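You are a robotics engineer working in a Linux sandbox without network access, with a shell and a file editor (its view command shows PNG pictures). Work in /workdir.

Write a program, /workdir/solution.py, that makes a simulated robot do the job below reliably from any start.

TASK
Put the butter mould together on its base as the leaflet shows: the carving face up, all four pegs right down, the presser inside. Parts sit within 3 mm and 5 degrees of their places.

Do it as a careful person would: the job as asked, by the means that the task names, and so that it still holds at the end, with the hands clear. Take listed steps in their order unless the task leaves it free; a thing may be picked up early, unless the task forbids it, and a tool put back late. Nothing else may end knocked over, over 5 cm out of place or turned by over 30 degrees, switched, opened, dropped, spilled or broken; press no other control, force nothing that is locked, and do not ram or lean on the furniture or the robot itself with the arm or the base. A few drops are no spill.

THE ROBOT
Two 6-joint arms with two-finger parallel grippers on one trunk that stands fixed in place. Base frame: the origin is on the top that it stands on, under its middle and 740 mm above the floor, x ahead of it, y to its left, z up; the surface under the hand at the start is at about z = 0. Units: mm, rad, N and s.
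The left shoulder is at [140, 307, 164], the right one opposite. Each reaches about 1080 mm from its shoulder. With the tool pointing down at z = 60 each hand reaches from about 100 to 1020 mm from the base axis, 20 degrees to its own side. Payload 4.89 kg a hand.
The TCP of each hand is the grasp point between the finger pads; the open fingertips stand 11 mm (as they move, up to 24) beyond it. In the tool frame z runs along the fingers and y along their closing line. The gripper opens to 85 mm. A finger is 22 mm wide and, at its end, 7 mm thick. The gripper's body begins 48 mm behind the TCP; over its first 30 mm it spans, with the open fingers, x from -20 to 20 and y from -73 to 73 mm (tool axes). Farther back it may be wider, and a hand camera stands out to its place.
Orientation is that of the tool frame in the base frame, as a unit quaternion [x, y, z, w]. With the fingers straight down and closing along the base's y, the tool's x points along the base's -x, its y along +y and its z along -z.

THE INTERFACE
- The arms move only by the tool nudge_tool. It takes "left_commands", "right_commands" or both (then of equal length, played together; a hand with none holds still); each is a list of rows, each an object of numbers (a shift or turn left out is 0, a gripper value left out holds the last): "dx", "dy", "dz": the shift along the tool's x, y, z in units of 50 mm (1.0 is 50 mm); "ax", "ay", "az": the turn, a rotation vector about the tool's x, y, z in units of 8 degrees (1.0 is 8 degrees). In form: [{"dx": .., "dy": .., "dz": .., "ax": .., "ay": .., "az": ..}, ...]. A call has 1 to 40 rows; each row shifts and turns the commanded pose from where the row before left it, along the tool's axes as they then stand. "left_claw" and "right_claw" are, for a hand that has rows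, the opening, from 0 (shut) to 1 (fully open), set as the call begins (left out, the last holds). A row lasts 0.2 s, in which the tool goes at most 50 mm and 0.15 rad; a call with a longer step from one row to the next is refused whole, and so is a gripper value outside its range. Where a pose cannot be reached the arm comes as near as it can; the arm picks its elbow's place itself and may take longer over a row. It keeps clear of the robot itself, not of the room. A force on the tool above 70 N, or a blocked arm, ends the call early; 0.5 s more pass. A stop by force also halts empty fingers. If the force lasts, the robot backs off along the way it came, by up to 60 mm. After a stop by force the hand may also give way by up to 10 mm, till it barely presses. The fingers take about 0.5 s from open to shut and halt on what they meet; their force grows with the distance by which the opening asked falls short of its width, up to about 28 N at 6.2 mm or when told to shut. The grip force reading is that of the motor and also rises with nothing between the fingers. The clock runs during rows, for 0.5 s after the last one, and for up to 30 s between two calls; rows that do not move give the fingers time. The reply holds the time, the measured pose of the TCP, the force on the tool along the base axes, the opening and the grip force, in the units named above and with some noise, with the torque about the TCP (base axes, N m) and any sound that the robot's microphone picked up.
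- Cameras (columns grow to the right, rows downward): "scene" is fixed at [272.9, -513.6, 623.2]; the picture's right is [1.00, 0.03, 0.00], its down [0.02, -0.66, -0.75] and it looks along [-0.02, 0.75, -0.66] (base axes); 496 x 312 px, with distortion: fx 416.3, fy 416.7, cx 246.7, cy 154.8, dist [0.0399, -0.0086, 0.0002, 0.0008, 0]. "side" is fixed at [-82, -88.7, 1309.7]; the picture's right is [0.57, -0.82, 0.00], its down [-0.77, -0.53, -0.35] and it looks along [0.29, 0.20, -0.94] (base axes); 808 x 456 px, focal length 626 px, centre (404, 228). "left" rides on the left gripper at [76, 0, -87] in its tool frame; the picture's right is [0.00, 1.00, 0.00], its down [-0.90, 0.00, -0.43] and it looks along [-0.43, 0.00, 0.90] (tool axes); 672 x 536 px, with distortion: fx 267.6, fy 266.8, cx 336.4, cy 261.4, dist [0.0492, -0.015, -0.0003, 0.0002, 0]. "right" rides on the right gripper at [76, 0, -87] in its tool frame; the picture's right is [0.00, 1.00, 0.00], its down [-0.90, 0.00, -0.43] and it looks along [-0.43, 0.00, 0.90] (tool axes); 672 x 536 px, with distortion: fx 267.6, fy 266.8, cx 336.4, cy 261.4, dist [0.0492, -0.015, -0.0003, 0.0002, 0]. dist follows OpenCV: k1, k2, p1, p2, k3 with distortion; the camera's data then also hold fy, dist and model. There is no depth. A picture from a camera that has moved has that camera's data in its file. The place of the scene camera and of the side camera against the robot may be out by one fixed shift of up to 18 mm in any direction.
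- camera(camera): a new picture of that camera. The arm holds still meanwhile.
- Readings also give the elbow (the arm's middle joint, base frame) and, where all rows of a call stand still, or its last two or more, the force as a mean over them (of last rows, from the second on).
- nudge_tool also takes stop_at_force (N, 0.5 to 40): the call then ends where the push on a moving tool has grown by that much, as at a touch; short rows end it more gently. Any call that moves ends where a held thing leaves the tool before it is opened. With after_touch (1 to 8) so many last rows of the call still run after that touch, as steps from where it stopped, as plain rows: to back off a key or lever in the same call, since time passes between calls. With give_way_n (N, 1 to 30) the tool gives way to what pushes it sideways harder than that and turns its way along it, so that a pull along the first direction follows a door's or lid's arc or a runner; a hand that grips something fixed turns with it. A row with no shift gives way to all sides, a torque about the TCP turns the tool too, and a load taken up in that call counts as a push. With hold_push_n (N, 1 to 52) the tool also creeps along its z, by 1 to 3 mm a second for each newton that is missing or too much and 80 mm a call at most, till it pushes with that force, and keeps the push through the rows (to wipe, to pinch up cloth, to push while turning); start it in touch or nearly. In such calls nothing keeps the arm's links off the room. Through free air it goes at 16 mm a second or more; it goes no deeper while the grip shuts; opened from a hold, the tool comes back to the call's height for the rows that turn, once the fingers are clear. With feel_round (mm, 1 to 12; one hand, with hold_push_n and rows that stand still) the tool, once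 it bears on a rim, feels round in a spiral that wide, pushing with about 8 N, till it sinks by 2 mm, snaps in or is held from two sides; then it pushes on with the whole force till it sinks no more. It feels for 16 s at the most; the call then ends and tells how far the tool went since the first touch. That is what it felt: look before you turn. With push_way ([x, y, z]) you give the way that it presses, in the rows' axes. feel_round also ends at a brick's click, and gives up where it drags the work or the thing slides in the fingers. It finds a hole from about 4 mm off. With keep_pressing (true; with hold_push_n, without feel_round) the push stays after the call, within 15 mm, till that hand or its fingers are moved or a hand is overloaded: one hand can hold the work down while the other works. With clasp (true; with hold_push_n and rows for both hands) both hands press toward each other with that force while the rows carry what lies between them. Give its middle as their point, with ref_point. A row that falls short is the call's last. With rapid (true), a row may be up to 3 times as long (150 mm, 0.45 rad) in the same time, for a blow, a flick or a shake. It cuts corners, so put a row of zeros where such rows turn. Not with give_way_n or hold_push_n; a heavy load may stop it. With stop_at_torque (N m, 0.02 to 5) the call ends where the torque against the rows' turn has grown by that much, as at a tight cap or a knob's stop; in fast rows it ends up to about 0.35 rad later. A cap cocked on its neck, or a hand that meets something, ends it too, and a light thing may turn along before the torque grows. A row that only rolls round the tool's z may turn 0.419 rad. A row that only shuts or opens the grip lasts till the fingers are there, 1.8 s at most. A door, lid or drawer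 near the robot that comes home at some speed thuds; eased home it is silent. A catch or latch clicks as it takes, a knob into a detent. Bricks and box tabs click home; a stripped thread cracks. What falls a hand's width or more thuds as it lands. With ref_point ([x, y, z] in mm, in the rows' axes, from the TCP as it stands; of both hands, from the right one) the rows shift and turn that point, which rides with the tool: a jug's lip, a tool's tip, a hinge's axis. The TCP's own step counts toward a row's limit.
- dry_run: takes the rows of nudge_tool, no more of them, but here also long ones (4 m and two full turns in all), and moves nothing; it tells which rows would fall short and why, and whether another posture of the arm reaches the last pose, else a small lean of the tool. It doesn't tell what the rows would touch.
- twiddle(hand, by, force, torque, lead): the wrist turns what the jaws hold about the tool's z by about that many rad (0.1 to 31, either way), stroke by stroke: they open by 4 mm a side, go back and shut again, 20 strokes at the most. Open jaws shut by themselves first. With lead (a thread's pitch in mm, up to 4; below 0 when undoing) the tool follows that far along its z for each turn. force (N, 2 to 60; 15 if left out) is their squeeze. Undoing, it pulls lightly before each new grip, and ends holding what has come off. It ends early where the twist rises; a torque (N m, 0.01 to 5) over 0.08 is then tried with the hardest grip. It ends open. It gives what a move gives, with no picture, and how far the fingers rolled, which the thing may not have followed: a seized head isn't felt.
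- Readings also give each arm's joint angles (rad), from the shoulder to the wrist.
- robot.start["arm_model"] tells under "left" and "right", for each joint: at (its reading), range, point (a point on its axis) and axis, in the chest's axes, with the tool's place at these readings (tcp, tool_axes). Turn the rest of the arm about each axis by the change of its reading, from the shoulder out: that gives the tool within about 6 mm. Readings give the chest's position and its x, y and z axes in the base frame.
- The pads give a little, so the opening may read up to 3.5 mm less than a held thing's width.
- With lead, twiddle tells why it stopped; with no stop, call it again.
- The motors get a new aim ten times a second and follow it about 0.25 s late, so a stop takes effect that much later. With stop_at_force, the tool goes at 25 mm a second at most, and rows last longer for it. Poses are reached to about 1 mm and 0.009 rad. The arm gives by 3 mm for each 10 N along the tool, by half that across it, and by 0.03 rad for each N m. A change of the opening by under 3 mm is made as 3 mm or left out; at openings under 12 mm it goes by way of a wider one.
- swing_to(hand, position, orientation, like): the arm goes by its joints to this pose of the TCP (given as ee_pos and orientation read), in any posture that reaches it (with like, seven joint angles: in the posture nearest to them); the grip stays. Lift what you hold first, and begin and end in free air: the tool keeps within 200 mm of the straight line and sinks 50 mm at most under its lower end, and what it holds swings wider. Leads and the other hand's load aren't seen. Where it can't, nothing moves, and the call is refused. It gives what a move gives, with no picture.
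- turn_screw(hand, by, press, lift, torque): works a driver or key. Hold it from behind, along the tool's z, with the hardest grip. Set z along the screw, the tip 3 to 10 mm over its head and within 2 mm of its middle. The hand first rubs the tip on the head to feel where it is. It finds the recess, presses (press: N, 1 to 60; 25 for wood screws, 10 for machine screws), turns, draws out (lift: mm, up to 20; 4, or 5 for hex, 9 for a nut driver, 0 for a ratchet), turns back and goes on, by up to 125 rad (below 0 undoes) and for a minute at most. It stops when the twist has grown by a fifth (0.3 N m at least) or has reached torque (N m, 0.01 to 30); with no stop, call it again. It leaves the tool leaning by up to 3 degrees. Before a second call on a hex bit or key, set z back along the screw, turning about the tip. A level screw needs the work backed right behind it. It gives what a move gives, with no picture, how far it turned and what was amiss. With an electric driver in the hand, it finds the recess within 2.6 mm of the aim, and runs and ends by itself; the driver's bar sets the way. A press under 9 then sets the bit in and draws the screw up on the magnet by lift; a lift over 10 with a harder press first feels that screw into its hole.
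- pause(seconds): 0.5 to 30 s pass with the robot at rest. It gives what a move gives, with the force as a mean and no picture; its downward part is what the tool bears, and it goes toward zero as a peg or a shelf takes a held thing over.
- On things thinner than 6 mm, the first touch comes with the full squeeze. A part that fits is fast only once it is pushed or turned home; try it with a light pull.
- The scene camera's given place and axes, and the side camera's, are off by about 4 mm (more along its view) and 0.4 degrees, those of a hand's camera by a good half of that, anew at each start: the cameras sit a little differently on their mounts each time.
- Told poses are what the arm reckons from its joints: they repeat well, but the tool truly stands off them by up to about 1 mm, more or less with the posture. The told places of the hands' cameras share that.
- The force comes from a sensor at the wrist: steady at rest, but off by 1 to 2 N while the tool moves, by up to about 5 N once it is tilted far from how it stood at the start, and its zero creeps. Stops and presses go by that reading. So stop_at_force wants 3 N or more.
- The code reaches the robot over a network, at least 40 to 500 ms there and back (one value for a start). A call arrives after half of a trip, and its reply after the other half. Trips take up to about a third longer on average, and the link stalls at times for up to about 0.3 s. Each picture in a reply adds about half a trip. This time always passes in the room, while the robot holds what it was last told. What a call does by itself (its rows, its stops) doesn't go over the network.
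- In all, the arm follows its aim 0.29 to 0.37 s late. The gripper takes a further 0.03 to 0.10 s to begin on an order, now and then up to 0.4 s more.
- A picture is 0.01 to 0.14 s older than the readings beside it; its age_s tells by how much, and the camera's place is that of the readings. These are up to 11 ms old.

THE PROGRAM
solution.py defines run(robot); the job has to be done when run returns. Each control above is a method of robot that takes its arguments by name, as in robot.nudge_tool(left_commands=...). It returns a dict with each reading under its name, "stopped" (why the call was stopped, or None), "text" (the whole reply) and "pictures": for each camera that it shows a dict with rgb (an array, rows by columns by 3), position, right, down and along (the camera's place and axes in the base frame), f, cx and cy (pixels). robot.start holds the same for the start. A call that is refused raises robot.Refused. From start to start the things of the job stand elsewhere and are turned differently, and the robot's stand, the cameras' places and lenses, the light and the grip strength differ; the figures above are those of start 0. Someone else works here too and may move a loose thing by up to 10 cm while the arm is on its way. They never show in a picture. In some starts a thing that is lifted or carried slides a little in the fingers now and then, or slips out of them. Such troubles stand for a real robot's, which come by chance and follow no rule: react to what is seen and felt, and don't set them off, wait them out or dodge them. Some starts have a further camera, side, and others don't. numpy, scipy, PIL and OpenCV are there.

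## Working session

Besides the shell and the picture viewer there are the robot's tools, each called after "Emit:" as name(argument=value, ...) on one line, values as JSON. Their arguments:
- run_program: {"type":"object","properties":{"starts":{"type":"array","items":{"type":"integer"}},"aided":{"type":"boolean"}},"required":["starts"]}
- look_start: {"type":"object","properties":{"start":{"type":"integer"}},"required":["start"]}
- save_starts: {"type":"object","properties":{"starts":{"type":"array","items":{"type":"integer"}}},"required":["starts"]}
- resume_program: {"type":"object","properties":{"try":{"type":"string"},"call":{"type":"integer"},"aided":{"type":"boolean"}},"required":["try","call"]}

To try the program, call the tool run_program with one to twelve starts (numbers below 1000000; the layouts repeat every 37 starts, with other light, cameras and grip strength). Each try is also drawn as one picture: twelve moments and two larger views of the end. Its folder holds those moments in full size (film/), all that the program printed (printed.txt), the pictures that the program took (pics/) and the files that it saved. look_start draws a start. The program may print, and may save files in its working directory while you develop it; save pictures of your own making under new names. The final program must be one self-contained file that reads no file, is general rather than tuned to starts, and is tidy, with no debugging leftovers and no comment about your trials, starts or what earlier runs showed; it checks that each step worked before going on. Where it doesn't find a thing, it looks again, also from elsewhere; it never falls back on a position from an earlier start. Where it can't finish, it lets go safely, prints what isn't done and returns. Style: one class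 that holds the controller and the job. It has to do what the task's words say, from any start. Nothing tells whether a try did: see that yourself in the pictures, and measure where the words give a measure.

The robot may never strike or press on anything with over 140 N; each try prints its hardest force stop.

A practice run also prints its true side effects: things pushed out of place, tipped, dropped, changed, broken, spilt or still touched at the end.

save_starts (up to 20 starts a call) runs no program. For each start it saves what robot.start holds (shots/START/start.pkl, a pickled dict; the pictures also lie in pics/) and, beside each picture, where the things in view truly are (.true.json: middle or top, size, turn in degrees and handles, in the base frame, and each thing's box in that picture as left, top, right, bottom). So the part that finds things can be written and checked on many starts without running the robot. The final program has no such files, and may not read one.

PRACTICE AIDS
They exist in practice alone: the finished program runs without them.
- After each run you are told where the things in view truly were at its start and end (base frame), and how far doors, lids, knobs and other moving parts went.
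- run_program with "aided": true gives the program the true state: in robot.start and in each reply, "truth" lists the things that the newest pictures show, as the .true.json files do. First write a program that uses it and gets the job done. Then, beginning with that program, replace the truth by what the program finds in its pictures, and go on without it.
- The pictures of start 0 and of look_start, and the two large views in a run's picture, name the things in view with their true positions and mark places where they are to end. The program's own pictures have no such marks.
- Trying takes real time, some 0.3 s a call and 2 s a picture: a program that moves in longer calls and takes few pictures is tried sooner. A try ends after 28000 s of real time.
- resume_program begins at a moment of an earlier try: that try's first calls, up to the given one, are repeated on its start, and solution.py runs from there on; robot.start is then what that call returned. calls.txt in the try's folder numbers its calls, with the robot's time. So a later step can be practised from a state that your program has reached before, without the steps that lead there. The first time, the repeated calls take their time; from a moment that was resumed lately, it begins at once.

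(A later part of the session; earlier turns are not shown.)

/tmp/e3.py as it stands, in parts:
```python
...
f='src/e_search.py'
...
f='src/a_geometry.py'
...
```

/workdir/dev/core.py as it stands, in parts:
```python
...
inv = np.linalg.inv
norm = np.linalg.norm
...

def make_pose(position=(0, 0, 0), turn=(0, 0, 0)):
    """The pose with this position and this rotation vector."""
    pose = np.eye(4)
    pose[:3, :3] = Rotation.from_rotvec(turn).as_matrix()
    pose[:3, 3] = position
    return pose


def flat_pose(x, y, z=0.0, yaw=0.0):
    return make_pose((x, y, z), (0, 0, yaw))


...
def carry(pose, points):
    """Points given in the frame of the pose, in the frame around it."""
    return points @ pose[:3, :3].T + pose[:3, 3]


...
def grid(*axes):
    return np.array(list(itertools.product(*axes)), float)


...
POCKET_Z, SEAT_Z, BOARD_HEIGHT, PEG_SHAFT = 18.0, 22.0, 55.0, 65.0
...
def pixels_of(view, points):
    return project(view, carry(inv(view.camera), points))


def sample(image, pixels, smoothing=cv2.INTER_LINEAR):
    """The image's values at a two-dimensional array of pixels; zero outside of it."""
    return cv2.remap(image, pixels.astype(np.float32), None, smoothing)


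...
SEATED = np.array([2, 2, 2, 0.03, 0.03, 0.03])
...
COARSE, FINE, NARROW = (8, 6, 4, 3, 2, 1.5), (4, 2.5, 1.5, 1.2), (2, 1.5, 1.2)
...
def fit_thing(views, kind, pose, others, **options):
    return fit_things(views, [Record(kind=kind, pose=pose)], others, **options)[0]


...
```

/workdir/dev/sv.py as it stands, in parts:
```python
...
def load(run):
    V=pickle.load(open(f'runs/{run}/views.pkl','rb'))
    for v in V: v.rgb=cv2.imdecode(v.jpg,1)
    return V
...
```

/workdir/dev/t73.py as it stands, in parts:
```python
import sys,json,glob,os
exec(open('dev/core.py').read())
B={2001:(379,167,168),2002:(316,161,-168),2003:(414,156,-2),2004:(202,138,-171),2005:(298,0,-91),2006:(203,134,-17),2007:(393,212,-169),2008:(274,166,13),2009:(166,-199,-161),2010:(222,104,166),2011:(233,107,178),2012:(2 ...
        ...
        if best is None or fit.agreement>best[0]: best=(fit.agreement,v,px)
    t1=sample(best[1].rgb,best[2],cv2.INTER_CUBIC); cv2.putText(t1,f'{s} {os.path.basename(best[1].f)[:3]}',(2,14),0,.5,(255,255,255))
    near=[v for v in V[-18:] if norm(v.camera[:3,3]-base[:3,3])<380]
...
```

Emit:
run_program(starts=[2037])

```text
start 2037: the program ran to its end; ended at 640 s after 308 calls; force stops 0; side effects: none; picture: runs/056_start2037/film.png
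truly, at the start (base frame, mm): mould base middle [164.0, 2.0, 13.0], turned -101.0 degrees; carved plate middle [93.0, 287.0, 7.0], turned 170.0 degrees; end board middle [316.0, -2.0, 28.0], turned 147.0 degrees; side board middle [370.0, 94.0, 28.0], turned -170.0 degrees; end board middle [414.0, -166.0, 28.0], turned 96.0 degrees; side board middle [317.0, 238.0, 28.0], turned -115.0 degrees; corner peg middle [358.0, -129.0, 49.0], turned -95.0 degrees; corner peg middle [354.0, -178.0, 49.0], turned -95.0 degrees; corner peg middle [350.0, -228.0, 49.0], turned -95.0 degrees; corner peg middle [346.0, -278.0, 49.0], turned -95.0 degrees; butter presser middle [85.0, -247.0, 42.0], turned 13.0 degrees; leaflet middle [592.0, 44.0, 133.0], turned -92.0 degrees; buttermilk basin middle [600.0, -460.0, 43.0], turned -90.0 degrees; peg block middle [352.0, -203.0, 18.0], turned -95.0 degrees
truly, at the end (base frame, mm): mould base middle [164.0, 1.0, 13.0], turned -101.0 degrees; carved plate middle [164.0, 2.0, 25.0], turned -101.0 degrees; end board middle [176.0, 63.0, 50.0], turned 169.0 degrees; side board middle [201.0, -6.0, 50.0], turned -101.0 degrees; end board middle [152.0, -61.0, 50.0], turned -11.0 degrees; side board middle [126.0, 8.0, 50.0], turned -101.0 degrees; corner peg middle [190.0, -68.0, 53.0], turned 169.0 degrees; corner peg middle [114.0, -54.0, 53.0], turned -160.0 degrees; corner peg middle [214.0, 55.0, 53.0], turned 79.0 degrees; corner peg middle [139.0, 70.0, 53.0], turned 78.0 degrees; butter presser middle [163.0, 1.0, 74.0], turned -101.0 degrees
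the peg isn't seen to sit right
The mould is put together.
```

```bash
cd /workdir && cmp solution.py runs/056_start2037/solution.py && cmp solution.py runs/053_start2001/solution.py && echo same && cat > dev/t74.py <<'E'
import sys,json,glob,os
exec(open('dev/core.py').read())
B={2013:(187,-33,-175),2014:(154,153,72),2015:(327,154,173),2016:(306,46,180),2017:(306,-45,-178),2018:(294,197,90),2019:(337,-14,10),2020:(298,71,-87),2021:(342,95,168),2022:(236,189,109),2023:(396,202,141),2024:(190,231,28),2025:(227,108,-68),2026:(204,53,-162),2027:(226,259,-89),2028:(275,129,11),2029:(300,-126,92),2030:(317,81,85),2031:(384,197,146),2032:(316,179,-90),2033:(281,106,-126),2034:(281,196,2),2035:(276,219,13),2036:(348,104,87),2037:(164,1,-101)}
def view(f):
    j=json.load(open(f)); T=np.eye(4); T[:3,:3]=np.c_[j['right'],j['down'],j['along']]; T[:3,3]=j['position']
    return Record(camera=T,focal=np.array([j['f'],j['fy']]),centre=np.array([j['cx'],j['cy']])-.5,dist=j['dist'],f=f,hand='left')
rows=[]
for s,(x,y,a) in B.items():
    base=flat_pose(x,y,0,np.radians(a))
    V=[view(f) for f in sorted(glob.glob(f'runs/05?_start{s}/pics/*.json')) if 'left' in f or 'right' in f]
    g=grid(np.arange(50,-50,-.5),np.arange(-80,80,.5),[32])[:,[1,0,2]]
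    P=carry(base,g).reshape(200,320,3)
    best=None
    for v in V[len(V)*2//5:]:
        eye=carry(inv(base),v.camera[:3,3]); px=pixels_of(v,P)
        if norm(eye)>330 or px[100,160,1]>330 or px[100,160,1]<40 or not 60<px[100,160,0]<610: continue
        v.rgb=cv2.imread(v.f[:-4]+'png'); v.image=v.rgb[...,::-1].astype(np.float32); v.free=np.ones(v.rgb.shape[:2],np.float32); v.contrast=0.03*np.median(v.image[:300])+1
        fit=fit_thing([v],'carving',base@flat_pose(0,0,POCKET_Z),[],spreads=SEATED,reaches=FINE)
        if best is None or fit.agreement>best[0]: best=(fit.agreement,v,px)
    t1=sample(best[1].rgb,best[2],cv2.INTER_CUBIC); cv2.putText(t1,f'{s} {os.path.basename(best[1].f)[:3]}',(2,14),0,.5,(255,255,255))
    rows.append(t1)
cv2.imwrite('b.jpg',np.vstack([np.hstack(rows[i:i+5]) for i in range(0,25,5)]))
E
python dev/t74.py && echo ok; grep -l "slipped out" runs/05[3-6]_*/printed.txt | wc -l; cat runs/05[3-6]_*/printed.txt | sed 's/\(left\|right\) hand/hand/' | sort | uniq -c | sort -rn
```

```text
same
ok
10
     37 The mould is put together.
      4 the side board slipped out of the hand
      4 the plate slipped out of the hand
      3 the peg isn't seen to sit right
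      2 the presser slipped out of the hand
      2 the plate isn't where it was
      1 the presser isn't where it was
      1 the presser isn't seen to sit right
      1 the peg slipped out of the hand
      1 the peg can't be reached
      1 the end board slipped out of the hand
```

View /workdir/b.jpg

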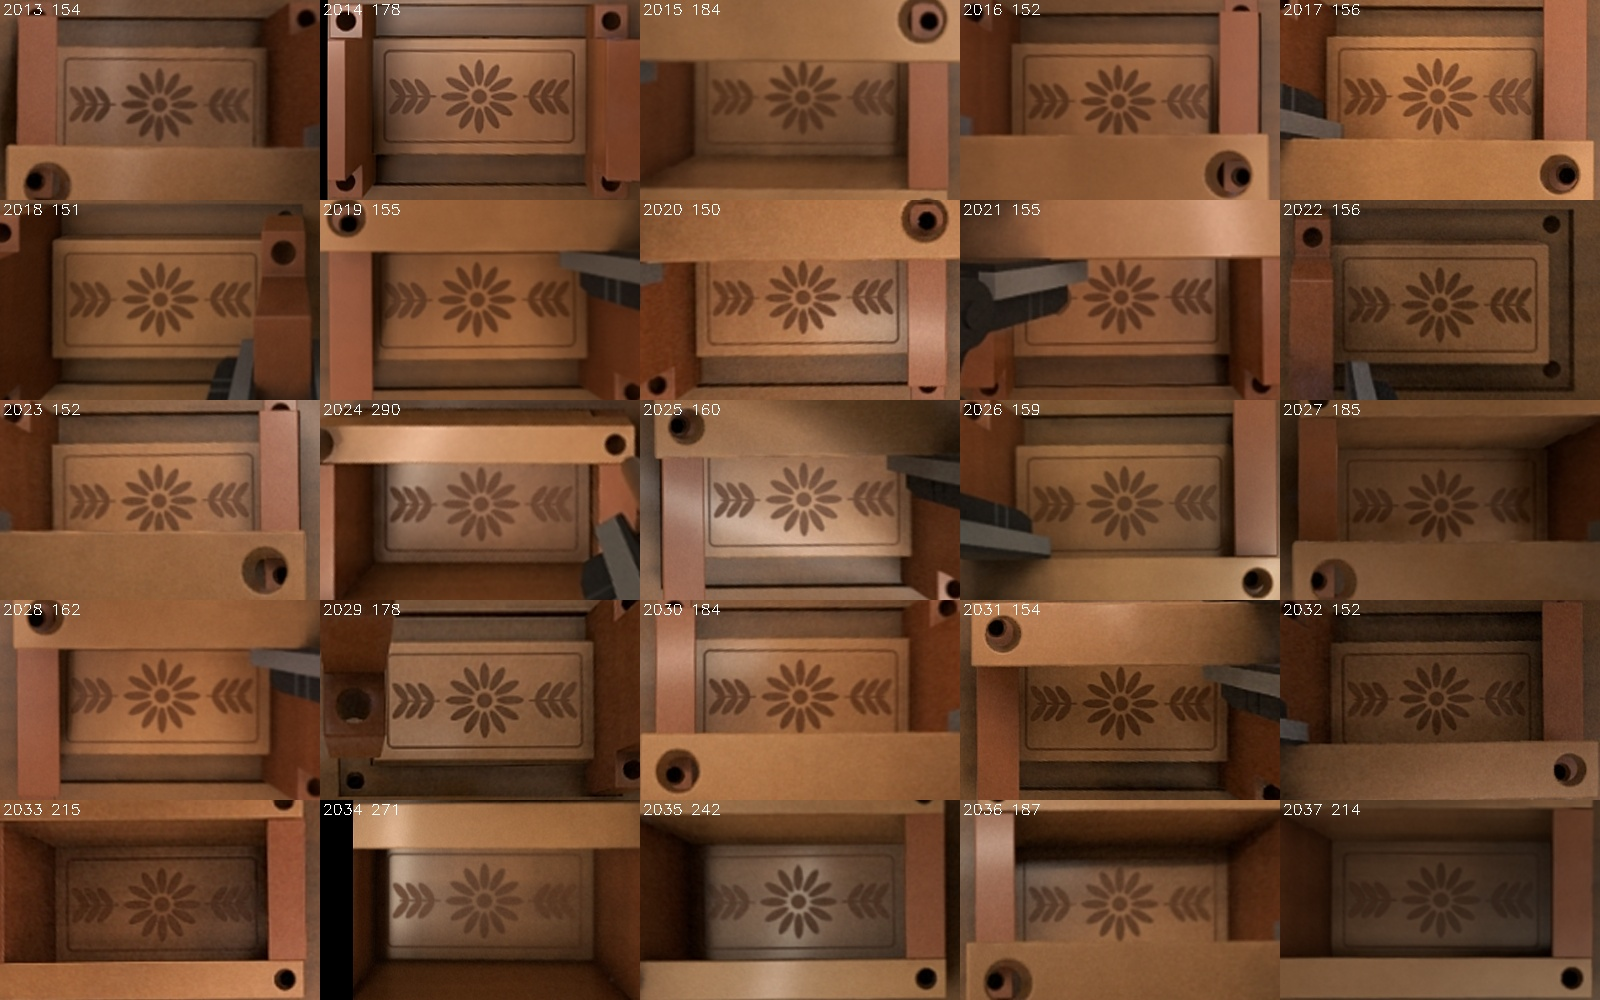

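```bash
cd /workdir && grep -l "isn't where" runs/05[3-6]_*/printed.txt; echo; grep -l "sit right\|be reached" runs/05[3-6]_*/printed.txt; echo; grep -l "slipped out" runs/05[3-6]_*/printed.txt
```

```text
runs/054_start2014/printed.txt
runs/054_start2017/printed.txt
runs/054_start2022/printed.txt

runs/053_start2004/printed.txt
runs/053_start2007/printed.txt
runs/054_start2015/printed.txt
runs/056_start2037/printed.txt

runs/053_start2006/printed.txt
runs/053_start2007/printed.txt
runs/054_start2014/printed.txt
runs/054_start2015/printed.txt
runs/054_start2018/printed.txt
runs/054_start2022/printed.txt
runs/055_start2025/printed.txt
runs/055_start2026/printed.txt
runs/055_start2029/printed.txt
runs/055_start2030/printed.txt
```

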